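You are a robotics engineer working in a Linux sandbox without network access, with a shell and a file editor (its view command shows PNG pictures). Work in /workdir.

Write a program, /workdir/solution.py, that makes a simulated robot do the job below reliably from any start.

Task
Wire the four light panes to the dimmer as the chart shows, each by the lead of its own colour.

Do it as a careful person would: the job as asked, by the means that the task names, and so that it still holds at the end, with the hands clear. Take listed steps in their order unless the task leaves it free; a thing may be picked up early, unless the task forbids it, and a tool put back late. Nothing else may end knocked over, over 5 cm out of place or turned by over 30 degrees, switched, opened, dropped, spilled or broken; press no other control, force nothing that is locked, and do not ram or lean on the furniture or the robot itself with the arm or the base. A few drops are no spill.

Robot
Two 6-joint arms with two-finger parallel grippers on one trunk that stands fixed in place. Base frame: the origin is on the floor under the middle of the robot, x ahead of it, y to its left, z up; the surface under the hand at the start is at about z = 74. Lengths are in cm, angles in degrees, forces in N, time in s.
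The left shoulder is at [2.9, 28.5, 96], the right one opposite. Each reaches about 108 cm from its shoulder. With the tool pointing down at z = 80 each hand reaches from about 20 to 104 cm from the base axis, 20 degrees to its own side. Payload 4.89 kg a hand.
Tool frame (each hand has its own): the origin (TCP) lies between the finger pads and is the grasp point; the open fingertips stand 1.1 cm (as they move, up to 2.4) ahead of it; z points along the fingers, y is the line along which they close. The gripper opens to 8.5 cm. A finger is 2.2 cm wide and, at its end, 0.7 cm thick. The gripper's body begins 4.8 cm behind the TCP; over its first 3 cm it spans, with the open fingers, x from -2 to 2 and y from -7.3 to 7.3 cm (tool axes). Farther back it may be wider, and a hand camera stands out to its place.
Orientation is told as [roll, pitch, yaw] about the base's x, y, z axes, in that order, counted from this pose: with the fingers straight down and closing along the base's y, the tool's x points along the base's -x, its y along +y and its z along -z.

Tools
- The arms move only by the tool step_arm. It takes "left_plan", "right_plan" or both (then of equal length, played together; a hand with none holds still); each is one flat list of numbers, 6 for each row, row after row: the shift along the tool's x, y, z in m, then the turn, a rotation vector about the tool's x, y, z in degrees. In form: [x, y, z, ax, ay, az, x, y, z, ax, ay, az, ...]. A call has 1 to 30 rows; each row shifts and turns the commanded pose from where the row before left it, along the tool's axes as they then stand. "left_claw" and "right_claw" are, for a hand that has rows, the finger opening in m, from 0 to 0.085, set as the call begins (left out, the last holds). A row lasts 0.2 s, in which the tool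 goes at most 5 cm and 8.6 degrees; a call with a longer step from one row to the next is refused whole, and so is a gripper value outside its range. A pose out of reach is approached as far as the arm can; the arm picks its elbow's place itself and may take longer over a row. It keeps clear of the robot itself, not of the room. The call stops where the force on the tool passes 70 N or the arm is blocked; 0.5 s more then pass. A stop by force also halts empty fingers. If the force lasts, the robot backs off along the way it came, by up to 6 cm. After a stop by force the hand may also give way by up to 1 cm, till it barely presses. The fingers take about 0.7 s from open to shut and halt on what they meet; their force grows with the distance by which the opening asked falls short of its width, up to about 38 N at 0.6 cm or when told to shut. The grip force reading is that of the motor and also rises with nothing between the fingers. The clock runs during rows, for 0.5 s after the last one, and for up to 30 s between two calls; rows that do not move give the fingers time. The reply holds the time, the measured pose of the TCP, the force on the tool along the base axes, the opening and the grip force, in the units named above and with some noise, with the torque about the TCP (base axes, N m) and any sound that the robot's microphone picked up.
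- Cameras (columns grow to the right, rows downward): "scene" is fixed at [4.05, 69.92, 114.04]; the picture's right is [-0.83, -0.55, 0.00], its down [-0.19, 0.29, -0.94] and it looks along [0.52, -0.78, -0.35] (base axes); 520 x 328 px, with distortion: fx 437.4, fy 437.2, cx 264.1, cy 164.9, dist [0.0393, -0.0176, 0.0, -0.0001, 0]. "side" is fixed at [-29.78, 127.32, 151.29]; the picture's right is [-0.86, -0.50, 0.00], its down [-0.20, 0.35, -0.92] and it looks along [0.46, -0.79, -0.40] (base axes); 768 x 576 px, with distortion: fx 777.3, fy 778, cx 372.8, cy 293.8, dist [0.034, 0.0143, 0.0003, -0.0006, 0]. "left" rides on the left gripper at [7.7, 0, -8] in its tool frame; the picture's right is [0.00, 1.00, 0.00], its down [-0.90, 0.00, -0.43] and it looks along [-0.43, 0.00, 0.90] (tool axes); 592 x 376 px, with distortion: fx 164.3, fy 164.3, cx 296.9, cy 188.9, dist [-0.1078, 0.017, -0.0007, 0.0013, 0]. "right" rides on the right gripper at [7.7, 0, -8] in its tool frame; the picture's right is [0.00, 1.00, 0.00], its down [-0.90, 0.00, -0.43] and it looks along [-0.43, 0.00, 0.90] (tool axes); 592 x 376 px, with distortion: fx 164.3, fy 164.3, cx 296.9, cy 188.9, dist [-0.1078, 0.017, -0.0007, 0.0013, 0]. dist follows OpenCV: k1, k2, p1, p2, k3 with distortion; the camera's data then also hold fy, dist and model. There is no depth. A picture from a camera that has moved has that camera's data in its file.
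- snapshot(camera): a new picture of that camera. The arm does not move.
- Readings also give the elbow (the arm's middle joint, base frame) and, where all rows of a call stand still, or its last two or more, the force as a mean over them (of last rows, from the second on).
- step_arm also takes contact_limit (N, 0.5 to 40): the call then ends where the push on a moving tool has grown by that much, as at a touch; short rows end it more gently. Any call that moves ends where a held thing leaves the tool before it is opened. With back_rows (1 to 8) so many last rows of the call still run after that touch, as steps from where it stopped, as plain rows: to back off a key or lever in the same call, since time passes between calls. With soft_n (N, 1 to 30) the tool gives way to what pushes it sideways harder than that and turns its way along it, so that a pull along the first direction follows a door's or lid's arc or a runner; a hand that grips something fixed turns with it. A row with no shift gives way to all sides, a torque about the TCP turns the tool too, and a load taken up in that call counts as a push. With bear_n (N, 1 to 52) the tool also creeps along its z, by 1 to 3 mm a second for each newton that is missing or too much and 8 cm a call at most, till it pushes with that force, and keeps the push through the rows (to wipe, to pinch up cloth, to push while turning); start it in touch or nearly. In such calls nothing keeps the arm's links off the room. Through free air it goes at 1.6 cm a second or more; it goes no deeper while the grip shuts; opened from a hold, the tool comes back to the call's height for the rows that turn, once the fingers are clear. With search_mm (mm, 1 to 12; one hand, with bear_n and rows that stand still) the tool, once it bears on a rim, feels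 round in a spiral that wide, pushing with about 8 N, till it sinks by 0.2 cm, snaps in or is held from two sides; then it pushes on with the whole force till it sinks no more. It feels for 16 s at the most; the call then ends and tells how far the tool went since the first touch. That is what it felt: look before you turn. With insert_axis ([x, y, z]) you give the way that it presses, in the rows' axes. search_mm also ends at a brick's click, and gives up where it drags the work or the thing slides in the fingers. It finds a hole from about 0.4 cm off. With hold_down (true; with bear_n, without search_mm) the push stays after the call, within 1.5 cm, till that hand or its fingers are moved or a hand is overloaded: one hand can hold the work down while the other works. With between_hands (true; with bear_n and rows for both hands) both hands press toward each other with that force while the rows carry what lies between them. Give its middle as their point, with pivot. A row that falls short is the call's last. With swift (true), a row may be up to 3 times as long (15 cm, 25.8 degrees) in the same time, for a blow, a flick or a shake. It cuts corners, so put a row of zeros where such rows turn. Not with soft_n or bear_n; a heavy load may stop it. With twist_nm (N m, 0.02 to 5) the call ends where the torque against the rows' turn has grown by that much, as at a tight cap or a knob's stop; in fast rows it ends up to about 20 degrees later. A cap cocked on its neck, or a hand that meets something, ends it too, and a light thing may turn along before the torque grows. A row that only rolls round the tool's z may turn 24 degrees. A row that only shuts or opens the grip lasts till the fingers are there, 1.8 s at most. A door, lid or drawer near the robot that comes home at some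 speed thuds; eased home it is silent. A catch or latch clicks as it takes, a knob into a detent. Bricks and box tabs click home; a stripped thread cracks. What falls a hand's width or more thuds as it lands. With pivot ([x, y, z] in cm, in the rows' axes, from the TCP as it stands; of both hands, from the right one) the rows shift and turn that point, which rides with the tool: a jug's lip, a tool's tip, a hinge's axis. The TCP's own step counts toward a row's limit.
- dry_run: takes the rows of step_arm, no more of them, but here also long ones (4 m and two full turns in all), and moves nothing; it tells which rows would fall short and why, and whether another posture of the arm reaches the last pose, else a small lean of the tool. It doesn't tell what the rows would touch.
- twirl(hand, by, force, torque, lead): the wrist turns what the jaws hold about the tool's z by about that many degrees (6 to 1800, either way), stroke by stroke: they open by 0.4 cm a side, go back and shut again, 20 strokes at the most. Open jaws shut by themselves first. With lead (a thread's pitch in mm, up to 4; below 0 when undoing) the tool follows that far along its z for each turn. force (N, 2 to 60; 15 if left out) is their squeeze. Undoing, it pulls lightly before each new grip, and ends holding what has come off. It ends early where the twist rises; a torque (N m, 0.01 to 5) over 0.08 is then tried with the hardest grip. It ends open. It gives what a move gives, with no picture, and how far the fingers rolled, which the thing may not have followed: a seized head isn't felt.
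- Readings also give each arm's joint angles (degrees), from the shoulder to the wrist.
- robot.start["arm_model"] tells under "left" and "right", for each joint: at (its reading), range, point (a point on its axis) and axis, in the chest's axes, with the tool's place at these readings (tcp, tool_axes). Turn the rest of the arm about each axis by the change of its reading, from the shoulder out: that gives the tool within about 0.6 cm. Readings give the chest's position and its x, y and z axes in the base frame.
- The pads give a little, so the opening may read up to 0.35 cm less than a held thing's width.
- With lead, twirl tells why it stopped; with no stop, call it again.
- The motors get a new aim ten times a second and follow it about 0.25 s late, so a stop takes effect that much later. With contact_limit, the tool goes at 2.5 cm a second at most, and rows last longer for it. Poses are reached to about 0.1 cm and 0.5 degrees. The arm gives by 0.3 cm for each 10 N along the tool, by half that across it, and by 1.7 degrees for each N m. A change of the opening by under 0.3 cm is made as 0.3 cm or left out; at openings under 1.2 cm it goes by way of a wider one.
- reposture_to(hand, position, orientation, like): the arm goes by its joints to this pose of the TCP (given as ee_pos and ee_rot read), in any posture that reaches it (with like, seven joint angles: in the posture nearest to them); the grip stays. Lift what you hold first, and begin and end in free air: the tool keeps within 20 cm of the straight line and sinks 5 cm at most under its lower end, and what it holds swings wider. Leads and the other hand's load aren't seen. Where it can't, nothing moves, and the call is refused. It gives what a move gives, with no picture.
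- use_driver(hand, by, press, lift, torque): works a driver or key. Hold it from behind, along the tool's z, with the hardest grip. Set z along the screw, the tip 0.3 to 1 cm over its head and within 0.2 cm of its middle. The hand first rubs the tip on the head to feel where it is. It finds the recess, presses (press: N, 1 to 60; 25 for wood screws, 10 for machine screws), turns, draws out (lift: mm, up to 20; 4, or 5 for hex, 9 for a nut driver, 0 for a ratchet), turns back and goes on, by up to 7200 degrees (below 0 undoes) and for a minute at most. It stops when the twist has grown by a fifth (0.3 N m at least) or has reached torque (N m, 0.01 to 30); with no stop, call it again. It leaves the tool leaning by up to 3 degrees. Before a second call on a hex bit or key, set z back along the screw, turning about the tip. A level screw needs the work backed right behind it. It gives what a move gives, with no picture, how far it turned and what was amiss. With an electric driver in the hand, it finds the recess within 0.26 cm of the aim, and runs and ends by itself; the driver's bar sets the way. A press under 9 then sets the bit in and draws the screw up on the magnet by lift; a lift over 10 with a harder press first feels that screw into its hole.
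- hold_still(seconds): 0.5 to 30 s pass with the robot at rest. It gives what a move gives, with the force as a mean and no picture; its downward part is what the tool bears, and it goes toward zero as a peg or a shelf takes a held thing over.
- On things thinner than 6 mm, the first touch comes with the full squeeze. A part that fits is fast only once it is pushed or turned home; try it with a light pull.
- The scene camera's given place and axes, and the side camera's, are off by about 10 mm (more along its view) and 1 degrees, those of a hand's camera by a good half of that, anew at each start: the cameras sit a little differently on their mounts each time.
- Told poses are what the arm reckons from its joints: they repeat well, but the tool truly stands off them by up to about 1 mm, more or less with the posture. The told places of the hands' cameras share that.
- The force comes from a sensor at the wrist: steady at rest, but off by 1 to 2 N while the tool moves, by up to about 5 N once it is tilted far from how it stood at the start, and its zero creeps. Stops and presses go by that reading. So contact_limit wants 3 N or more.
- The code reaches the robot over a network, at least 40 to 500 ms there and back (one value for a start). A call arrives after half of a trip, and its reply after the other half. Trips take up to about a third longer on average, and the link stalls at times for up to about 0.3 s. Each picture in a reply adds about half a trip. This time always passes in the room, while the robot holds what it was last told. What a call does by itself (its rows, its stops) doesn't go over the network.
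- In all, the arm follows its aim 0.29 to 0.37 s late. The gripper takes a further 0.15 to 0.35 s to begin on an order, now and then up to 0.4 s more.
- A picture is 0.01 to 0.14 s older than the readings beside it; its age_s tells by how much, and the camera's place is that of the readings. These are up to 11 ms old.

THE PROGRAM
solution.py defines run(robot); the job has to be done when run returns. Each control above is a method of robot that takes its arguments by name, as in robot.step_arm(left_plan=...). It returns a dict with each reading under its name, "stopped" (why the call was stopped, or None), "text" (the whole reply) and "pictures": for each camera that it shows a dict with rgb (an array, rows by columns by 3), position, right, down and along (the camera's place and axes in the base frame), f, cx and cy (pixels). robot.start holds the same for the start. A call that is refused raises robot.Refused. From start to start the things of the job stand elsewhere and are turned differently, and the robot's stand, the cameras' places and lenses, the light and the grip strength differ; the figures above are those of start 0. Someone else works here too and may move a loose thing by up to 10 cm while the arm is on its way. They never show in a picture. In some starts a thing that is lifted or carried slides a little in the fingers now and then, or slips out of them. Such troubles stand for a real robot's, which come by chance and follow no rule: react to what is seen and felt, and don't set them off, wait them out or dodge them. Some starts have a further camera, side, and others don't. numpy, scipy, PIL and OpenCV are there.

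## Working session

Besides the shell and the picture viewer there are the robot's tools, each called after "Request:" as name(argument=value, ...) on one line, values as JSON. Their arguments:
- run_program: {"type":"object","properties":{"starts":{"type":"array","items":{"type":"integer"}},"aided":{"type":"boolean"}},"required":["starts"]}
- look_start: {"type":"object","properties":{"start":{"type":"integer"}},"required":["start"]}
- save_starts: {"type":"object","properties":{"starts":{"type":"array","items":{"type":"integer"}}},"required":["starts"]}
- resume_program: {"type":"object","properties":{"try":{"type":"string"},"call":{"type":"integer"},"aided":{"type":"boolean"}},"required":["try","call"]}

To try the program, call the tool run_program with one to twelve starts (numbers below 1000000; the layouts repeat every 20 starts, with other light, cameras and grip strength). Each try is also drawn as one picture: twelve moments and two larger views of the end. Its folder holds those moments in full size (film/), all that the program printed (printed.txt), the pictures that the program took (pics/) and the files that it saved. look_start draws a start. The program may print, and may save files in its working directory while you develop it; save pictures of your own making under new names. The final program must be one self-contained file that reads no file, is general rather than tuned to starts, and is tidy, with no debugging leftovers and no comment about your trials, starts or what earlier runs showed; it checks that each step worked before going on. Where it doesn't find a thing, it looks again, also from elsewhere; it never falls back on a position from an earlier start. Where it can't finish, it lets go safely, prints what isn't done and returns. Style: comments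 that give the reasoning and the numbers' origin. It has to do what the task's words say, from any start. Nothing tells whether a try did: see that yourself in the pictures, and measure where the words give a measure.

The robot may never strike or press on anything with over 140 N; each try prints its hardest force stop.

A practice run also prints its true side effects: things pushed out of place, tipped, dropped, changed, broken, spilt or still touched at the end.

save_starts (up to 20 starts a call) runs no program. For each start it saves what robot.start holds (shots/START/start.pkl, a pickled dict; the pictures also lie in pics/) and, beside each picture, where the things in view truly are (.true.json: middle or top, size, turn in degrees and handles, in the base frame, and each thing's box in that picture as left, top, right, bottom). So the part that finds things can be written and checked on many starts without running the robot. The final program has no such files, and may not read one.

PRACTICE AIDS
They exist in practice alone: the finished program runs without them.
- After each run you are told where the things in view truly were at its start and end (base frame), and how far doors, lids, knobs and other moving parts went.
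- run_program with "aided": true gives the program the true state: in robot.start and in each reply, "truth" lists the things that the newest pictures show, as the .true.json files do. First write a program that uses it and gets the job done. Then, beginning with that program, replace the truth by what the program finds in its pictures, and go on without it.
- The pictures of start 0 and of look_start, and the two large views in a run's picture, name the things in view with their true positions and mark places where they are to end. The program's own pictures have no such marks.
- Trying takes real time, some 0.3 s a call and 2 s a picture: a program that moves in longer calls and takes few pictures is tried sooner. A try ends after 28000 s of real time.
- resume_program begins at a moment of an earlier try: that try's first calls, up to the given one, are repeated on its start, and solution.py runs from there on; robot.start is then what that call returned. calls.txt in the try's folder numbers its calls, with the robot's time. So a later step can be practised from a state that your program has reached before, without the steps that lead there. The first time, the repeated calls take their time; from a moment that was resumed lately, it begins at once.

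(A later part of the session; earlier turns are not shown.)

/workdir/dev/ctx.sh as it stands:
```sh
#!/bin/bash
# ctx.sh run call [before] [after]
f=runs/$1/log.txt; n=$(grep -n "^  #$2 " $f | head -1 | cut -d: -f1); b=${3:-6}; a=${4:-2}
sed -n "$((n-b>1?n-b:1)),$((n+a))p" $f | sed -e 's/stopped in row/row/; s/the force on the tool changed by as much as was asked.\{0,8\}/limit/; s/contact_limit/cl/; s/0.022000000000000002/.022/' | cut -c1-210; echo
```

Request:
run_program(starts=[1,6,4,8,9,10,11,12,13,14,15,16], aided=true)

```text
start 1: the program ran to its end; ended at 1045 s after 464 calls; force stops 0; side effects: none; picture: runs/017_start1/film.png
truly, at the start (base frame, cm): green lead middle [42.3, -21.2, 74.3]; green plug middle [45.2, -7.3, 74.5], turned 158.0 degrees; green plug middle [50.0, -8.4, 74.5], turned -15.0 degrees; amber lead middle [25.0, 18.3, 74.1]; amber plug middle [29.0, 4.3, 74.5], turned -155.0 degrees; amber plug middle [33.3, 6.4, 74.5], turned -155.0 degrees; red lead middle [44.5, 23.8, 74.2]; red plug middle [43.1, 9.3, 74.5], turned 18.0 degrees; red plug middle [47.9, 9.6, 74.5], turned 9.0 degrees; blue lead middle [38.0, -16.1, 74.3]; blue plug middle [35.1, -1.9, 74.5], turned -178.0 degrees; blue plug middle [39.8, -1.6, 74.5], turned -177.0 degrees; red and blue screen middle [58.4, -23.3, 83.9], turned -85.0 degrees; green and amber screen middle [60.1, 23.0, 83.9], turned -95.0 degrees; brass thumb nut middle [60.5, 40.0, 74.7], turned 90.0 degrees; dimmer middle [59.9, -0.2, 77.3], turned -89.0 degrees
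truly, at the end (base frame, cm): green lead middle [42.8, 16.2, 75.6]; green plug middle [54.9, 28.6, 78.2], turned 83.0 degrees; green plug middle [54.3, 2.0, 78.2], turned 91.0 degrees; amber lead middle [41.6, 6.0, 75.8]; amber plug middle [54.4, -7.1, 78.2], turned -83.0 degrees; amber plug middle [54.1, 18.4, 78.2], turned -96.0 degrees; red lead middle [40.7, -6.2, 75.6]; red plug middle [52.4, -18.7, 78.2], turned -89.0 degrees; red plug middle [54.1, 6.6, 78.2], turned 92.0 degrees; blue lead middle [44.3, -15.9, 76.0]; blue plug middle [54.4, -2.6, 78.2], turned 90.0 degrees; blue plug middle [53.2, -28.8, 78.2], turned -85.0 degrees
All four panes are wired as the chart shows.
calls 464 real 1215

start 6: the program ran to its end; ended at 1806 s after 832 calls; force stops 0; side effects: none; picture: runs/017_start6/film.png
truly, at the start (base frame, cm): green lead middle [48.5, -19.1, 74.3]; green plug middle [47.3, -5.6, 74.6], turned -109.0 degrees; green plug middle [52.1, -4.2, 74.6], turned -178.0 degrees; amber lead middle [36.8, 27.0, 74.2]; amber plug middle [34.6, 12.6, 74.5], turned 14.0 degrees; amber plug middle [39.4, 12.6, 74.5], turned 5.0 degrees; red lead middle [48.0, 26.5, 74.2]; red plug middle [45.5, 12.1, 74.5], turned 13.0 degrees; red plug middle [50.3, 12.1, 74.5], turned 5.0 degrees; blue lead middle [48.9, -7.6, 74.2]; blue plug middle [38.4, 2.5, 74.5], turned 37.0 degrees; blue plug middle [42.3, 5.4, 74.5], turned 42.0 degrees; red and blue screen middle [61.6, -23.9, 83.9], turned -98.0 degrees; green and amber screen middle [63.4, 24.4, 83.9], turned -103.0 degrees; dimmer middle [62.2, 0.2, 77.3], turned -95.0 degrees; brass thumb nut middle [65.5, 40.0, 74.7], turned 90.0 degrees
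truly, at the end (base frame, cm): green lead middle [50.0, 15.1, 76.6]; green plug middle [56.8, 3.0, 78.2], turned 86.0 degrees; green plug middle [59.4, 30.7, 78.2], turned -103.0 degrees; amber lead middle [44.2, 8.9, 76.1]; amber plug middle [56.1, -6.1, 78.2], turned -92.0 degrees; amber plug middle [56.8, 20.8, 78.2], turned -107.0 degrees; red lead middle [46.9, 0.9, 76.7]; red plug middle [51.8, -15.8, 78.2], turned -95.0 degrees; red plug middle [57.3, 7.6, 78.2], turned 86.0 degrees; blue lead middle [48.9, -13.3, 77.0]; blue plug middle [56.5, -1.5, 78.2], turned -108.0 degrees; blue plug middle [51.3, -26.0, 78.2], turned -110.0 degrees
#79 push_home: the plug did not latch
#483 carry: a cord holds the hand back
#503 carry: a cord holds the hand back
#523 carry: a cord holds the hand back
#543 carry: a cord holds the hand back
#563 carry: a cord holds the hand back
#583 carry: a cord holds the hand back
#585 carry: a cord holds the hand back
#587 carry: a cord holds the hand back
#604 carry: a cord holds the hand back
#631 hold_box: there is no room to hold the box
# 647 doubtful ((Box(red [53.50,-22.00,78.27] 0.0 [1, 0]) 0) (Box(red [53.50,-22.00,78.27] 0.0 [1, 0]) 1))
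#648 hold_box: the right hand has no free way
#664 carry: a cord holds the hand back
#666 carry: a cord holds the hand back
#668 carry: a cord holds the hand back
# 678 doubtful ((Box(red [53.00,-21.28,78.27] -10.0 [1, 0]) 0))
#679 hold_box: the right hand has no free way
# 687 doubtful ((Box(red [53.00,-21.28,78.27] -10.0 [1, 0]) 0))
#688 hold_box: the right hand has no free way
# 696 doubtful ((Box(red [53.00,-21.28,78.27] -10.0 [1, 0]) 0))
#697 hold_box: the right hand has no free way
# 705 doubtful ((Box(red [53.00,-21.28,78.27] -10.0 [1, 0]) 0))
#706 hold_box: the right hand has no free way
# 757 doubtful ((Box(red [53.00,-21.28,78.27] -10.0 [1, 0]) 0))
#758 hold_box: the right hand has no free way
# 766 doubtful ((Box(red [53.00,-21.28,78.27] -10.0 [1, 0]) 0))
#767 hold_box: the right hand has no free way
# 775 doubtful ((Box(red [53.00,-21.28,78.27] -10.0 [1, 0]) 0))
#776 hold_box: the right hand has no free way
# 784 doubtful ((Box(red [53.00,-21.28,78.27] -10.0 [1, 0]) 0))
#785 hold_box: the right hand has no free way
# 793 doubtful ((Box(red [53.00,-21.28,78.27] -10.0 [1, 0]) 0))
#794 hold_box: the right hand has no free way
# 802 doubtful ((Box(red [53.00,-21.28,78.27] -10.0 [1, 0]) 0))
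#803 hold_box: the right hand has no free way
# 811 doubtful ((Box(red [53.00,-21.28,78.27] -10.0 [1, 0]) 0))
#812 hold_box: the right hand has no free way
# 820 doubtful ((Box(red [53.00,-21.28,78.27] -10.0 [1, 0]) 0))
#821 hold_box: the right hand has no free way
# 829 doubtful ((Box(red [53.00,-21.28,78.27] -10.0 [1, 0]) 0))
#830 hold_box: the right hand has no free way
Giving up: the right hand has no free way
Not done: the red lead in its pane's socket.
calls 832 real 2109

start 4: the program ran to its end; ended at 1430 s after 683 calls; force stops 0; side effects: none; picture: runs/017_start4/film.png
truly, at the start (base frame, cm): green lead middle [41.4, -29.3, 74.3]; green plug middle [42.1, -14.8, 74.5], turned -11.0 degrees; green plug middle [46.8, -15.7, 74.5], turned -7.0 degrees; amber lead middle [39.4, 14.3, 74.2]; amber plug middle [29.8, 3.5, 74.5], turned -6.0 degrees; amber plug middle [33.7, 0.8, 74.5], turned -16.0 degrees; red lead middle [44.8, 19.6, 74.3]; red plug middle [40.0, 5.9, 74.6], turned -25.0 degrees; red plug middle [44.7, 5.0, 74.5], turned -7.0 degrees; blue lead middle [39.2, -31.8, 74.4]; blue plug middle [33.0, -18.5, 74.5], turned 38.0 degrees; blue plug middle [37.7, -17.5, 74.6], turned 10.0 degrees; green and amber screen middle [57.7, 23.7, 83.9], turned -84.0 degrees; red and blue screen middle [57.1, -23.5, 83.9], turned -103.0 degrees; dimmer middle [60.5, 0.7, 77.3], turned -87.0 degrees; wiring chart middle [80.7, 0.0, 91.3], turned -101.0 degrees
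truly, at the end (base frame, cm): green lead middle [43.0, 10.5, 77.3]; green plug middle [51.6, 28.2, 78.2], turned -82.0 degrees; green plug middle [54.9, 2.8, 78.2], turned 88.0 degrees; amber lead middle [41.3, 4.8, 75.7]; amber plug middle [55.3, -6.4, 78.2], turned -90.0 degrees; amber plug middle [52.7, 18.0, 78.2], turned -91.0 degrees; red lead middle [41.1, -4.3, 75.6]; red plug middle [53.1, -17.7, 78.2], turned 84.0 degrees; red plug middle [54.8, 7.4, 78.2], turned 93.0 degrees; blue lead middle [45.7, -8.7, 77.8]; blue plug middle [55.2, -1.8, 78.2], turned 93.0 degrees; blue plug middle [51.3, -27.7, 78.2], turned 81.0 degrees
#140 push_home: the plug did not latch
#457 push_home: the plug did not latch
#511 push_home: the plug did not latch
#623 push_home: the plug did not latch
All four panes are wired as the chart shows.
calls 683 real 1898

start 8: the program ran to its end; ended at 18 s after 10 calls; force stops 0; side effects: none; picture: runs/017_start8/film.png
truly, at the start (base frame, cm): green lead middle [36.8, -25.4, 74.4]; green plug middle [42.1, -12.0, 74.5], turned 156.0 degrees; green plug middle [45.9, -14.2, 74.6], turned -25.0 degrees; amber lead middle [50.8, 10.0, 74.2]; amber plug middle [41.1, -0.9, 74.5], turned -26.0 degrees; amber plug middle [45.2, -3.4, 74.5], turned -28.0 degrees; red lead middle [41.3, 28.6, 74.2]; red plug middle [40.6, 14.1, 74.5], turned 21.0 degrees; red plug middle [45.4, 14.6, 74.5], turned 13.0 degrees; blue lead middle [35.6, -26.7, 74.3]; blue plug middle [27.0, -14.8, 74.5], turned 117.0 degrees; blue plug middle [31.3, -13.1, 74.5], turned 22.0 degrees; green and amber screen middle [56.6, 24.1, 84.0], turned -77.0 degrees; red and blue screen middle [60.4, -24.5, 83.9], turned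 -91.0 degrees; wiring chart middle [78.1, -10.1, 91.3], turned -88.0 degrees; brass thumb nut middle [60.5, 40.0, 74.7], turned 90.0 degrees
truly, at the end (base frame, cm): green lead middle [36.8, -25.4, 74.4]; green plug middle [42.1, -12.0, 74.5], turned 156.0 degrees; green plug middle [45.9, -14.2, 74.6], turned -25.0 degrees; amber lead middle [50.8, 10.0, 74.2]; amber plug middle [41.1, -0.9, 74.5], turned -26.0 degrees; amber plug middle [45.2, -3.4, 74.5], turned -28.0 degrees; red lead middle [41.3, 28.6, 74.2]; red plug middle [40.6, 14.1, 74.5], turned 21.0 degrees; red plug middle [45.4, 14.6, 74.5], turned 13.0 degrees; blue lead middle [35.6, -26.7, 74.3]; blue plug middle [27.0, -14.8, 74.5], turned 117.0 degrees; blue plug middle [31.3, -13.1, 74.5], turned 22.0 degrees; red and blue screen middle [60.4, -24.5, 83.9], turned -91.0 degrees; dimmer middle [59.2, -0.3, 77.3], turned -101.0 degrees; wiring chart middle [78.1, -10.1, 91.3], turned -88.0 degrees; green and amber screen middle [56.6, 24.1, 84.0], turned -77.0 degrees
#9 calibrate: the right hand has no free way
Giving up: the right hand has no free way
While standing clear: the right hand has no free way
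Not done: nothing has been wired.
calls 10 real 20

start 9: the program ran to its end; ended at 992 s after 459 calls; force stops 0; side effects: none; picture: runs/017_start9/film.png
truly, at the start (base frame, cm): green lead middle [45.4, -21.9, 74.2]; green plug middle [42.7, -7.5, 74.5], turned 146.0 degrees; green plug middle [47.5, -7.4, 74.5], turned 5.0 degrees; amber lead middle [28.0, 23.8, 74.3]; amber plug middle [28.0, 8.6, 74.5], turned 12.0 degrees; amber plug middle [31.0, 10.7, 74.5], turned -172.0 degrees; red lead middle [34.6, 17.3, 74.2]; red plug middle [38.8, 3.4, 74.5], turned 28.0 degrees; red plug middle [43.1, 5.4, 74.5], turned 32.0 degrees; blue lead middle [23.1, -15.2, 72.9]; blue plug middle [26.9, -1.2, 74.5], turned -28.0 degrees; blue plug middle [31.1, -3.7, 74.5], turned -27.0 degrees; red and blue screen middle [56.2, -23.2, 83.9], turned -83.0 degrees; green and amber screen middle [59.7, 23.3, 83.9], turned -93.0 degrees; wiring chart middle [76.7, -6.2, 91.3], turned -98.0 degrees; brass thumb nut middle [60.5, 40.0, 74.7], turned 90.0 degrees
truly, at the end (base frame, cm): green lead middle [44.1, 10.9, 76.5]; green plug middle [54.4, 28.6, 78.2], turned -85.0 degrees; green plug middle [54.2, 2.0, 78.2], turned -88.0 degrees; amber lead middle [41.8, 4.5, 76.0]; amber plug middle [53.9, 18.5, 78.2], turned -89.0 degrees; amber plug middle [54.0, -7.2, 78.2], turned -89.0 degrees; red lead middle [43.9, -1.0, 76.7]; red plug middle [54.2, 6.6, 78.2], turned -95.0 degrees; red plug middle [49.9, -18.8, 78.2], turned -84.0 degrees; blue lead middle [40.3, -15.5, 76.0]; blue plug middle [54.2, -2.6, 78.2], turned 92.0 degrees; blue plug middle [51.2, -29.0, 78.2], turned -83.0 degrees
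#90 aim: the plug cannot be taken squarely after all
All four panes are wired as the chart shows.
calls 459 real 1295

start 10: the program ran to its end; ended at 2762 s after 1105 calls; force stops 1, the hardest at 78 N; side effects: lp screen b tipped; picture: runs/017_start10/film.png
truly, at the start (base frame, cm): green lead middle [44.1, -24.3, 74.2]; green plug middle [39.0, -10.7, 74.5], turned 167.0 degrees; green plug middle [43.7, -9.8, 74.5], turned -172.0 degrees; amber lead middle [24.6, 15.1, 74.1]; amber plug middle [25.7, 0.9, 74.5], turned -167.0 degrees; amber plug middle [31.3, 1.7, 74.5], turned -162.0 degrees; red lead middle [41.5, 16.0, 74.2]; red plug middle [41.2, 1.4, 74.5], turned 22.0 degrees; red plug middle [45.9, 2.1, 74.5], turned 14.0 degrees; blue lead middle [31.3, -26.5, 74.2]; blue plug middle [30.2, -12.0, 74.5], turned 146.0 degrees; blue plug middle [35.0, -12.5, 74.5], turned -2.0 degrees; red and blue screen middle [56.4, -26.3, 84.0], turned -116.0 degrees; green and amber screen middle [61.0, 24.0, 83.9], turned -90.0 degrees; wiring chart middle [74.5, -8.3, 91.3], turned -92.0 degrees; dimmer middle [59.4, -0.4, 77.3], turned -85.0 degrees
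truly, at the end (base frame, cm): green lead middle [42.4, 14.7, 76.0]; green plug middle [55.3, 29.1, 78.2], turned 87.0 degrees; green plug middle [53.8, 1.8, 78.2], turned -83.0 degrees; amber lead middle [35.6, 13.4, 75.4]; amber plug middle [36.3, -3.2, 74.6], turned -100.0 degrees; amber plug middle [55.5, 18.9, 78.2], turned -90.0 degrees; red lead middle [43.0, -10.1, 80.2]; red plug middle [46.3, -25.3, 84.2], turned -108.0 degrees; red plug middle [53.2, 6.4, 78.2], turned 97.0 degrees; blue lead middle [35.7, -13.2, 75.4]; blue plug middle [54.3, -2.8, 78.2], turned -85.0 degrees; blue plug middle [40.6, -29.4, 74.6], turned 68.0 degrees; red and blue screen middle [39.8, -29.3, 78.5], turned 163.0 degrees
#179 carry: a cord holds the hand back
#254 hold_box: the box's top is not where it was expected
#334 hold_box: the box's top is not where it was expected
#366 hold_box: there is no room to hold the box
#403 take: the right hand did not arrive: row 5 (right hand): the force on the tool passed its limit
#424 hold_box: there is no room to hold the box
#453 hold_box: there is no room to hold the box
#490 take: something is in the way of the fingers
#539 take: something is in the way of the fingers
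#637 hold_box: there is no room to hold the box
#666 hold_box: there is no room to hold the box
#695 hold_box: there is no room to hold the box
#724 hold_box: there is no room to hold the box
#815 hold_box: there is no room to hold the box
#941 hold_box: there is no room to hold the box
#965 carry: a cord holds the hand back
#967 carry: a cord holds the hand back
#969 carry: a cord holds the hand back
#1010 hold_box: there is no room to hold the box
#1095 hold_box: there is no room to hold the box
Giving up: there is no room to hold the box
Not done: the amber lead in dimmer socket 4; the blue lead in its pane's socket.
calls 1105 real 2796

start 11: the program ran to its end; ended at 1582 s after 646 calls; force stops 0; side effects: none; picture: runs/017_start11/film.png
truly, at the start (base frame, cm): green lead middle [45.2, -20.3, 74.2]; green plug middle [39.6, -6.9, 74.6], turned -115.0 degrees; green plug middle [44.3, -5.7, 74.5], turned 27.0 degrees; amber lead middle [38.1, 22.2, 74.3]; amber plug middle [32.1, 8.6, 74.5], turned 163.0 degrees; amber plug middle [36.6, 8.1, 74.5], turned -10.0 degrees; red lead middle [41.7, 24.8, 74.4]; red plug middle [42.9, 10.6, 74.5], turned 4.0 degrees; red plug middle [48.2, 11.6, 74.5], turned 15.0 degrees; blue lead middle [39.6, -13.1, 74.3]; blue plug middle [29.4, -2.7, 74.5], turned -147.0 degrees; blue plug middle [33.2, 0.0, 74.5], turned -147.0 degrees; red and blue screen middle [55.6, -30.8, 83.9], turned -112.0 degrees; green and amber screen middle [59.4, 18.4, 83.9], turned -93.0 degrees; brass thumb nut middle [60.5, 35.0, 74.7], turned 90.0 degrees; dimmer middle [59.7, -5.1, 77.3], turned -89.0 degrees
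truly, at the end (base frame, cm): green lead middle [46.7, 5.6, 76.9]; green plug middle [54.2, 23.8, 78.2], turned -93.0 degrees; green plug middle [54.3, -3.2, 78.2], turned -86.0 degrees; amber lead middle [41.9, 1.1, 75.5]; amber plug middle [54.8, -12.4, 78.2], turned 96.0 degrees; amber plug middle [53.6, 13.6, 78.2], turned 100.0 degrees; red lead middle [40.1, -10.8, 75.6]; red plug middle [51.2, -24.0, 78.2], turned 69.0 degrees; red plug middle [53.9, 1.3, 78.2], turned -85.0 degrees; blue lead middle [43.0, -15.1, 75.7]; blue plug middle [48.0, -33.7, 78.2], turned 72.0 degrees; blue plug middle [41.3, -14.1, 74.7], turned 141.0 degrees; red and blue screen middle [55.0, -30.6, 83.9], turned -108.0 degrees
# 508 doubtful ((Box(red [51.36,-29.17,78.27] -21.7 [0, 1]) 0))
#509 hold_box: the right hand has no free way
# 517 doubtful ((Box(red [51.36,-29.17,78.27] -21.7 [1, 0]) 0))
#518 hold_box: the right hand has no free way
# 526 doubtful ((Box(red [51.36,-29.17,78.27] -21.7 [1, 0]) 0))
#527 hold_box: the right hand has no free way
# 535 doubtful ((Box(red [51.36,-29.17,78.27] -21.7 [1, 0]) 0))
#536 hold_box: the right hand has no free way
# 544 doubtful ((Box(red [51.36,-29.17,78.27] -21.7 [1, 0]) 0))
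#545 hold_box: the right hand has no free way
# 553 doubtful ((Box(red [51.36,-29.17,78.27] -21.7 [1, 0]) 0))
#554 hold_box: the right hand has no free way
# 562 doubtful ((Box(red [51.36,-29.17,78.27] -21.7 [1, 0]) 0))
#563 hold_box: the right hand has no free way
# 571 doubtful ((Box(red [51.36,-29.17,78.27] -21.7 [1, 0]) 0))
#572 hold_box: the right hand has no free way
# 580 doubtful ((Box(red [51.36,-29.17,78.27] -21.7 [1, 0]) 0))
#581 hold_box: the right hand has no free way
# 589 doubtful ((Box(red [51.36,-29.17,78.27] -21.7 [1, 0]) 0))
#590 hold_box: the right hand has no free way
# 598 doubtful ((Box(red [51.36,-29.17,78.27] -21.7 [1, 0]) 0))
#599 hold_box: the right hand has no free way
# 607 doubtful ((Box(red [51.36,-29.17,78.27] -21.7 [1, 0]) 0))
#608 hold_box: the right hand has no free way
# 616 doubtful ((Box(red [51.36,-29.17,78.27] -21.7 [1, 0]) 0))
#617 hold_box: the right hand has no free way
# 625 doubtful ((Box(red [51.36,-29.17,78.27] -21.7 [1, 0]) 0))
#626 hold_box: the right hand has no free way
# 634 doubtful ((Box(red [51.36,-29.17,78.27] -21.7 [1, 0]) 0))
#635 hold_box: the right hand has no free way
# 643 doubtful ((Box(red [51.36,-29.17,78.27] -21.7 [1, 0]) 0))
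#644 hold_box: the right hand has no free way
Giving up: the right hand has no free way
Not done: the blue lead in dimmer socket 3; the red lead in its pane's socket.
calls 646 real 1801

start 12: the program ran to its end; ended at 780 s after 422 calls; force stops 0; side effects: none; picture: runs/017_start12/film.png
truly, at the start (base frame, cm): green lead middle [48.4, -16.2, 74.2]; green plug middle [43.3, -3.5, 74.5], turned -164.0 degrees; green plug middle [47.6, -1.4, 74.5], turned 27.0 degrees; amber lead middle [32.8, 23.1, 74.2]; amber plug middle [27.7, 9.5, 74.5], turned 2.0 degrees; amber plug middle [32.4, 8.6, 74.5], turned -6.0 degrees; red lead middle [43.3, 29.5, 74.2]; red plug middle [43.7, 14.9, 74.5], turned 25.0 degrees; red plug middle [48.4, 15.8, 74.5], turned 17.0 degrees; blue lead middle [37.0, -18.2, 74.2]; blue plug middle [31.9, -4.6, 74.5], turned 163.0 degrees; blue plug middle [36.6, -3.7, 74.5], turned 15.0 degrees; red and blue screen middle [56.7, -24.3, 83.9], turned -101.0 degrees; green and amber screen middle [59.4, 23.9, 83.9], turned -82.0 degrees; brass thumb nut middle [60.5, 40.0, 74.7], turned 90.0 degrees; lantern roof middle [72.5, 44.5, 75.6], turned -90.0 degrees
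truly, at the end (base frame, cm): green lead middle [40.0, 17.0, 75.7]; green plug middle [53.1, 28.2, 78.2], turned -77.0 degrees; green plug middle [52.6, 3.2, 78.2], turned -94.0 degrees; amber lead middle [40.1, 6.8, 76.0]; amber plug middle [51.7, -6.0, 78.2], turned -94.0 degrees; amber plug middle [54.6, 18.1, 78.2], turned 99.0 degrees; red lead middle [40.2, -5.6, 75.6]; red plug middle [52.2, -18.3, 78.2], turned -114.0 degrees; red plug middle [53.1, 7.7, 78.2], turned 85.0 degrees; blue lead middle [40.8, -13.6, 76.1]; blue plug middle [52.2, -1.4, 78.2], turned 83.0 degrees; blue plug middle [50.3, -28.3, 78.2], turned 81.0 degrees
All four panes are wired as the chart shows.
calls 422 real 1106

start 13: the program ran to its end; ended at 1032 s after 523 calls; force stops 0; side effects: none; picture: runs/017_start13/film.png
truly, at the start (base frame, cm): green lead middle [43.0, -29.7, 74.2]; green plug middle [39.0, -15.7, 74.5], turned 152.0 degrees; green plug middle [43.8, -15.1, 74.5], turned 11.0 degrees; amber lead middle [38.8, 23.7, 74.2]; amber plug middle [37.8, 9.2, 74.5], turned 19.0 degrees; amber plug middle [42.6, 9.6, 74.5], turned 10.0 degrees; red lead middle [49.3, 20.0, 74.2]; red plug middle [46.5, 5.7, 74.5], turned 12.0 degrees; red plug middle [51.3, 5.6, 74.5], turned 4.0 degrees; blue lead middle [30.6, -21.2, 74.2]; blue plug middle [29.0, -6.7, 74.5], turned 148.0 degrees; blue plug middle [33.8, -7.0, 74.5], turned 1.0 degrees; green and amber screen middle [59.2, 13.8, 83.9], turned -87.0 degrees; red and blue screen middle [59.3, -33.1, 83.9], turned -94.0 degrees; brass thumb nut middle [60.5, 30.0, 74.7], turned 90.0 degrees; brass thumb nut middle [55.0, 33.0, 74.7], turned 90.0 degrees
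truly, at the end (base frame, cm): green lead middle [41.9, 3.2, 75.9]; green plug middle [53.3, 18.6, 78.2], turned 91.0 degrees; green plug middle [54.7, -6.9, 78.2], turned -95.0 degrees; amber lead middle [41.5, -2.0, 75.8]; amber plug middle [53.9, -16.1, 78.2], turned -93.0 degrees; amber plug middle [53.8, 8.4, 78.2], turned -90.0 degrees; red lead middle [42.4, -17.0, 75.6]; red plug middle [54.0, -27.7, 78.2], turned -96.0 degrees; red plug middle [55.1, -2.4, 78.2], turned 87.0 degrees; blue lead middle [42.0, -23.3, 75.8]; blue plug middle [54.4, -11.5, 78.2], turned 84.0 degrees; blue plug middle [53.3, -37.8, 78.2], turned 87.0 degrees; grooved post middle [58.2, 48.0, 81.5], turned 0.0 degrees
#275 push_home: the plug did not latch
All four panes are wired as the chart shows.
calls 523 real 1331

start 14: the program ran to its end; ended at 929 s after 457 calls; force stops 0; side effects: none; picture: runs/017_start14/film.png
truly, at the start (base frame, cm): green lead middle [50.9, -23.6, 74.2]; green plug middle [42.8, -11.5, 74.5], turned 71.0 degrees; green plug middle [47.2, -9.5, 74.5], turned 27.0 degrees; amber lead middle [38.3, 15.4, 74.2]; amber plug middle [35.7, 1.1, 74.5], turned 12.0 degrees; amber plug middle [40.5, 1.0, 74.5], turned 4.0 degrees; red lead middle [50.5, 15.6, 74.2]; red plug middle [50.1, 1.1, 74.5], turned 27.0 degrees; red plug middle [54.9, 1.8, 74.5], turned 14.0 degrees; blue lead middle [34.1, -28.9, 74.2]; blue plug middle [32.8, -14.4, 74.5], turned 147.0 degrees; blue plug middle [37.6, -14.8, 74.5], turned -1.0 degrees; red and blue screen middle [60.3, -23.1, 84.0], turned -86.0 degrees; green and amber screen middle [65.3, 23.9, 83.9], turned -88.0 degrees; dimmer middle [64.7, 0.0, 77.3], turned -87.0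 degrees; brass thumb nut middle [60.0, 43.0, 74.7], turned 90.0 degrees
truly, at the end (base frame, cm): green lead middle [48.9, 14.4, 75.7]; green plug middle [59.5, 28.8, 78.2], turned -85.0 degrees; green plug middle [59.0, 2.0, 78.2], turned 93.0 degrees; amber lead middle [46.9, 5.6, 76.1]; amber plug middle [59.6, -7.2, 78.2], turned -101.0 degrees; amber plug middle [59.9, 18.6, 78.2], turned 96.0 degrees; red lead middle [44.2, -4.8, 75.5]; red plug middle [54.7, -18.2, 78.2], turned -91.0 degrees; red plug middle [58.7, 6.6, 78.2], turned 96.0 degrees; blue lead middle [44.6, -14.9, 75.9]; blue plug middle [59.2, -2.6, 78.2], turned -177.0 degrees; blue plug middle [55.1, -28.4, 78.2], turned -87.0 degrees
All four panes are wired as the chart shows.
calls 457 real 1267

start 15: the program ran to its end; ended at 918 s after 477 calls; force stops 0; side effects: none; picture: runs/017_start15/film.png
truly, at the start (base frame, cm): green lead middle [42.7, -30.8, 74.2]; green plug middle [43.6, -16.3, 74.5], turned 132.0 degrees; green plug middle [48.2, -17.3, 74.5], turned -9.0 degrees; amber lead middle [40.5, 26.5, 74.3]; amber plug middle [31.6, 13.9, 74.5], turned -28.0 degrees; amber plug middle [34.9, 14.3, 74.5], turned 151.0 degrees; red lead middle [44.2, 20.1, 74.3]; red plug middle [41.2, 4.2, 74.5], turned 172.0 degrees; red plug middle [45.9, 7.8, 74.5], turned 168.0 degrees; blue lead middle [30.5, -27.3, 74.2]; blue plug middle [30.8, -12.8, 74.5], turned 140.0 degrees; blue plug middle [35.5, -13.7, 74.5], turned -7.0 degrees; green and amber screen middle [55.3, 24.9, 83.9], turned -79.0 degrees; red and blue screen middle [57.3, -23.1, 83.9], turned -91.0 degrees; wiring chart middle [77.4, -10.8, 91.3], turned -77.0 degrees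; dimmer middle [58.6, 0.2, 77.3], turned -90.0 degrees
truly, at the end (base frame, cm): green lead middle [39.7, 12.4, 75.5]; green plug middle [48.9, 28.8, 78.2], turned -76.0 degrees; green plug middle [53.1, 2.6, 78.2], turned -89.0 degrees; amber lead middle [41.9, 4.7, 75.7]; amber plug middle [50.9, 18.8, 78.2], turned -80.0 degrees; amber plug middle [53.0, -6.6, 78.2], turned -94.0 degrees; red lead middle [41.3, -4.0, 75.9]; red plug middle [51.7, -17.9, 78.2], turned 89.0 degrees; red plug middle [53.0, 7.2, 78.2], turned 167.0 degrees; blue lead middle [39.8, -14.6, 75.5]; blue plug middle [53.0, -2.0, 78.2], turned 89.0 degrees; blue plug middle [51.6, -28.1, 78.2], turned -89.0 degrees
#192 take: the right hand did not arrive: None
#202 take: the right hand did not arrive: None
#212 take: the right hand did not arrive: None
#266 take: the right hand did not arrive: None
All four panes are wired as the chart shows.
calls 477 real 1179

start 16: the program ran to its end; ended at 919 s after 453 calls; force stops 0; side effects: none; picture: runs/017_start16/film.png
truly, at the start (base frame, cm): green lead middle [51.4, -23.3, 74.2]; green plug middle [45.7, -10.9, 74.5], turned -168.0 degrees; green plug middle [49.8, -8.5, 74.5], turned 32.0 degrees; amber lead middle [47.0, 32.6, 74.2]; amber plug middle [47.7, 18.1, 74.5], turned 25.0 degrees; amber plug middle [52.4, 19.1, 74.5], turned 17.0 degrees; red lead middle [55.6, 13.5, 74.2]; red plug middle [49.1, 0.5, 74.5], turned 128.0 degrees; red plug middle [53.7, -0.9, 74.5], turned -8.0 degrees; blue lead middle [34.8, -21.6, 74.2]; blue plug middle [33.4, -7.1, 74.5], turned 147.0 degrees; blue plug middle [38.1, -7.4, 74.5], turned 0.0 degrees; green and amber screen middle [65.0,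 23.8, 83.9], turned -86.0 degrees; brass thumb nut middle [65.5, 40.0, 74.7], turned 90.0 degrees; wiring chart middle [79.8, 1.2, 91.3], turned -87.0 degrees; red and blue screen middle [60.7, -22.1, 83.9], turned -80.0 degrees
truly, at the end (base frame, cm): green lead middle [45.6, 15.0, 75.7]; green plug middle [59.2, 28.5, 78.2], turned 86.0 degrees; green plug middle [57.7, 3.1, 78.2], turned -72.0 degrees; amber lead middle [47.0, 8.6, 76.0]; amber plug middle [58.1, -6.1, 78.2], turned 94.0 degrees; amber plug middle [60.0, 18.3, 78.2], turned 99.0 degrees; red lead middle [44.6, -8.1, 75.6]; red plug middle [54.2, -18.1, 78.2], turned -86.0 degrees; red plug middle [57.4, 7.6, 78.2], turned 94.0 degrees; blue lead middle [44.9, -14.6, 76.1]; blue plug middle [57.8, -1.5, 78.2], turned 91.0 degrees; blue plug middle [56.0, -28.1, 78.2], turned 114.0 degrees
All four panes are wired as the chart shows.
calls 453 real 1211
```

```bash
cd /workdir; dev/ctx.sh 017_start10 179 12 6; dev/ctx.sh 017_start10 254 14 3; dev/ctx.sh 017_start10 403 14 3; grep -n "follow_box" runs/017_start10/log.txt | grep "Box(red" | awk '{print $1,$3,$4,$5,$6,$7,$8}' | uniq -f1 | head -40
```

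```text
< choose Grasp(left green [38.89,-5.22] h57 s0.96 to=None [39.49,-4.30,76.47] [0,0,57] o2.2) 
> take (Grasp(left green [38.89,-5.22] h57 s0.96 to=None [39.49,-4.30,76.47] [0,0,57] o2.2))
  #171 t366/463 R 11r [35.94,-37.97,118.02] [-0.2,-0.1,0.2] F[-0.4,0.4,0.7] g0.0 {'right_claw': 0.0} 
  #172 t369/465 L 10r [39.44,-4.30,84.98] [0.0,0.0,57.1] F[0.5,0.3,0.4] g2.21 {'left_claw': 0.022} 
  #173 snap left
< aim Grasp(left green [38.90,-5.11] h57 s0.97 to=None [39.50,-4.19,76.47] [0,0,57] o2.2) 
  #174 t374/470 L 3r [39.50,-4.20,77.21] [0.0,0.0,57.1] F[0.5,-0.1,0.6] g2.21 {'cl': 6} 
  #175 t376/472 L 4r [39.47,-4.15,76.51] [0.0,0.0,57.1] F[0.5,0.3,0.9] g2.21 {'cl': 4} 
  #176 t377/474 L 1r [39.47,-4.15,76.51] [0.0,0.0,57.1] F[0.5,0.3,0.7] g1.09 {'left_claw': 0.0} 
  #177 t379/475 R 3r [36.05,-38.00,118.01] [0.2,0.2,-0.3] F[-0.6,0.2,0.2] g0.0 {'right_claw': 0.0} 
> put_down ()
  #178 t388/499 L 15r [33.26,-2.84,85.01] [-0.1,-0.2,57.3] F[3.8,1.1,-0.9] g1.09 {'cl': 4.5} STOP row 10 (left hand): limit
  #179 t390/508 L 3r [37.77,-3.93,84.93] [0.1,0.3,56.8] F[0.4,0.1,0.1] g1.09  
! TROUBLE in carry : a cord holds the hand back
  #180 t394/516 L 5r [37.75,-3.94,77.71] [-0.1,-0.2,56.7] F[0.4,0.2,0.3] g1.09 {'cl': 4.5} 
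  #181 t396/521 L 6r [37.79,-3.92,76.60] [0.2,0.3,56.8] F[0.7,0.2,0.7] g1.09 {'cl': 4} 
  #182 t398/524 L 1r [37.78,-3.93,76.62] [0.1,0.3,56.7] F[0.7,0.1,0.6] g2.16 {'left_claw': 0.022} 
  #183 t400/527 L 3r [37.75,-3.91,84.94] [0.1,0.3,56.7] F[0.7,0.0,-0.1] g2.16  
> look_over ((47 14 24))

> plug_in (Box(red [49.76,-12.74,78.27] -28.0 [0]) 1)
  #244 t544/700 R 9r [34.70,-12.82,86.29] [0.1,-6.5,59.1] F[-0.3,0.5,-0.3] g1.09 {'cl': 4.5} 
  #245 t546/703 R 5r [35.46,-13.32,87.39] [0.2,-13.3,34.4] F[-0.2,1.0,-0.1] g1.09 {'cl': 4.5} 
  #246 t548/706 R 5r [36.05,-13.84,88.61] [0.0,-19.9,9.0] F[0.0,1.4,-0.9] g1.09 {'cl': 4.5} 
  #247 t550/708 R 4r [36.78,-14.38,89.96] [-0.1,-26.8,-15.6] F[0.6,1.4,-1.0] g1.09 {'cl': 4.5} 
  #248 t552/710 R 3r [37.02,-14.52,90.38] [0.0,-29.9,-28.0] F[0.0,1.5,-1.1] g1.09 {'cl': 4.5} 
  #249 snap right
< follow_box False Box(red [49.76,-12.74,78.27] -28.0 [0])
  #250 t556/716 R 4r [39.33,-10.14,90.45] [0.0,-29.9,-27.9] F[0.5,1.0,-1.0] g1.09 {'cl': 4.5} 
  #251 snap right
< follow_box True Box(red [49.79,-12.91,78.27] -28.0 [0])
> hold_box (Box(red [49.79,-12.91,78.27] -28.0 [0]) 1)
  #252 t562/723 L 18r [53.80,-8.32,85.46] [7.9,-32.5,-85.0] F[1.4,-1.2,0.2] g0.0 {'left_claw': 0.0} 
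  #253 t564/725 L 1r [53.91,-8.53,83.41] [7.9,-32.5,-85.0] F[1.5,-1.3,0.6] g0.0 {'cl': 6} 
  #254 t566/726 L 7r [53.89,-8.52,82.06] [7.9,-32.5,-85.0] F[1.2,-1.0,0.7] g0.0 {'cl': 4} 
! TROUBLE in hold_box : the box's top is not where it was expected
! TROUBLE in plug_in : the box's top is not where it was expected
  #255 t568/728 L 3r [53.81,-8.55,86.49] [7.9,-32.5,-85.0] F[1.1,-1.2,0.2] g0.0  

  #397 snap right
< follow_box True Box(white [54.90,-0.78,78.28] 5.0 [0, 1])
< follow_box True Box(red [50.68,-13.39,78.27] -40.0 [0])
< follow_box True Box(green [56.43,24.07,78.27] -0.0 [0, 1])
  #398 t918/1102 R 8r [47.04,-14.83,98.06] [0.0,-0.3,-0.1] F[-0.7,0.6,-0.5] g8.51 {'right_claw': 0.085} 
  #399 t921/1102 L 8r [47.04,13.25,97.98] [0.1,0.0,-0.1] F[0.9,0.1,-0.5] g8.51 {'left_claw': 0.085} 
  #400 snap left
  #401 snap right
< pairings ((Plug(amber [27.85,-5.33,74.55] h-44 s0.97) white 3))
< pairings ((Plug(blue [39.31,-26.90,74.55] h30 s0.98) red 1) (Plug(blue [29.44,-11.16,74.55] h66 s0.97) white 2))
< grasp_for Grasp(right blue [39.31,-26.90] h30 s0.98 to=('red', 1) [39.10,-27.02,76.47] [0,0,30] o2.2) Plug(blue [39.31,-26.90,74.55] h30 s0.98)
< choose Grasp(right blue [39.31,-26.90] h30 s0.98 to=('red', 1) [39.10,-27.02,76.47] [0,0,30] o2.2) 
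> take (Grasp(right blue [39.31,-26.90] h30 s0.98 to=('red', 1) [39.10,-27.02,76.47] [0,0,30] o2.2))
  #402 t927/1110 L 11r [35.95,37.96,117.99] [-0.1,0.1,0.1] F[0.9,0.0,-0.4] g0.0 {'left_claw': 0.0} 
  #403 t929/1112 R 7r [42.48,-22.92,91.69] [-2.7,-2.3,20.3] F[-1.9,1.9,1.4] g2.44 {'right_claw': 0.022} STOP row 5 (right hand): the force on the tool passed its limit at 78 N (the readings are from 
! TROUBLE in take : the right hand did not arrive: row 5 (right hand): the force on the tool passed its limit at 78 N (the readings are from after the stop); the commanded pose is now the measured one
> look_over ((47 14 24))
  #404 t932/1115 R 10r [38.86,-14.72,91.21] [0.7,-39.8,-0.6] F[0.2,1.3,-1.3] g8.51 {'right_claw': 0.085} 

43:< True Box(red [52.33,-24.34,78.30] -25.8 []) 
72:< True Box(red [52.29,-24.35,78.30] -26.0 []) 
104:< True Box(red [52.42,-24.38,78.27] -25.8 [0]) 
166:< True Box(red [52.40,-24.39,78.27] -25.8 [0]) 
227:< True Box(red [50.97,-13.66,78.27] -44.0 [0]) 
261:< True Box(red [49.77,-12.73,78.27] -28.0 [0]) 
323:< True Box(red [49.76,-12.74,78.27] -28.0 [0]) 
351:< False Box(red [49.76,-12.74,78.27] -28.0 [0]) 
354:< True Box(red [49.79,-12.91,78.27] -28.0 [0]) 
378:< True Box(red [49.77,-12.72,78.27] -28.0 [0]) 
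439:< True Box(red [49.75,-12.80,78.27] -28.0 [0]) 
466:< False Box(red [49.75,-12.80,78.27] -28.0 [0]) 
469:< True Box(red [49.73,-12.88,78.27] -28.0 [0]) 
493:< True Box(red [49.78,-12.80,78.27] -28.0 [0]) 
540:< True Box(red [49.74,-12.72,78.27] -28.0 [0]) 
569:< True Box(red [50.68,-13.39,78.27] -40.0 [0]) 
589:< True Box(red [49.87,-13.35,78.27] -40.0 [0]) 
634:< True Box(red [49.88,-13.30,78.27] -40.0 [0]) 
680:< True Box(red [49.88,-13.34,78.27] -40.0 [0]) 
708:< True Box(red [49.90,-13.36,78.27] -40.0 [0]) 
732:< True Box(red [49.89,-13.33,78.27] -40.0 [0]) 
760:< True Box(red [49.90,-13.32,78.27] -40.0 [0]) 
790:< False Box(red [49.90,-13.32,78.27] -40.0 [0]) 
```

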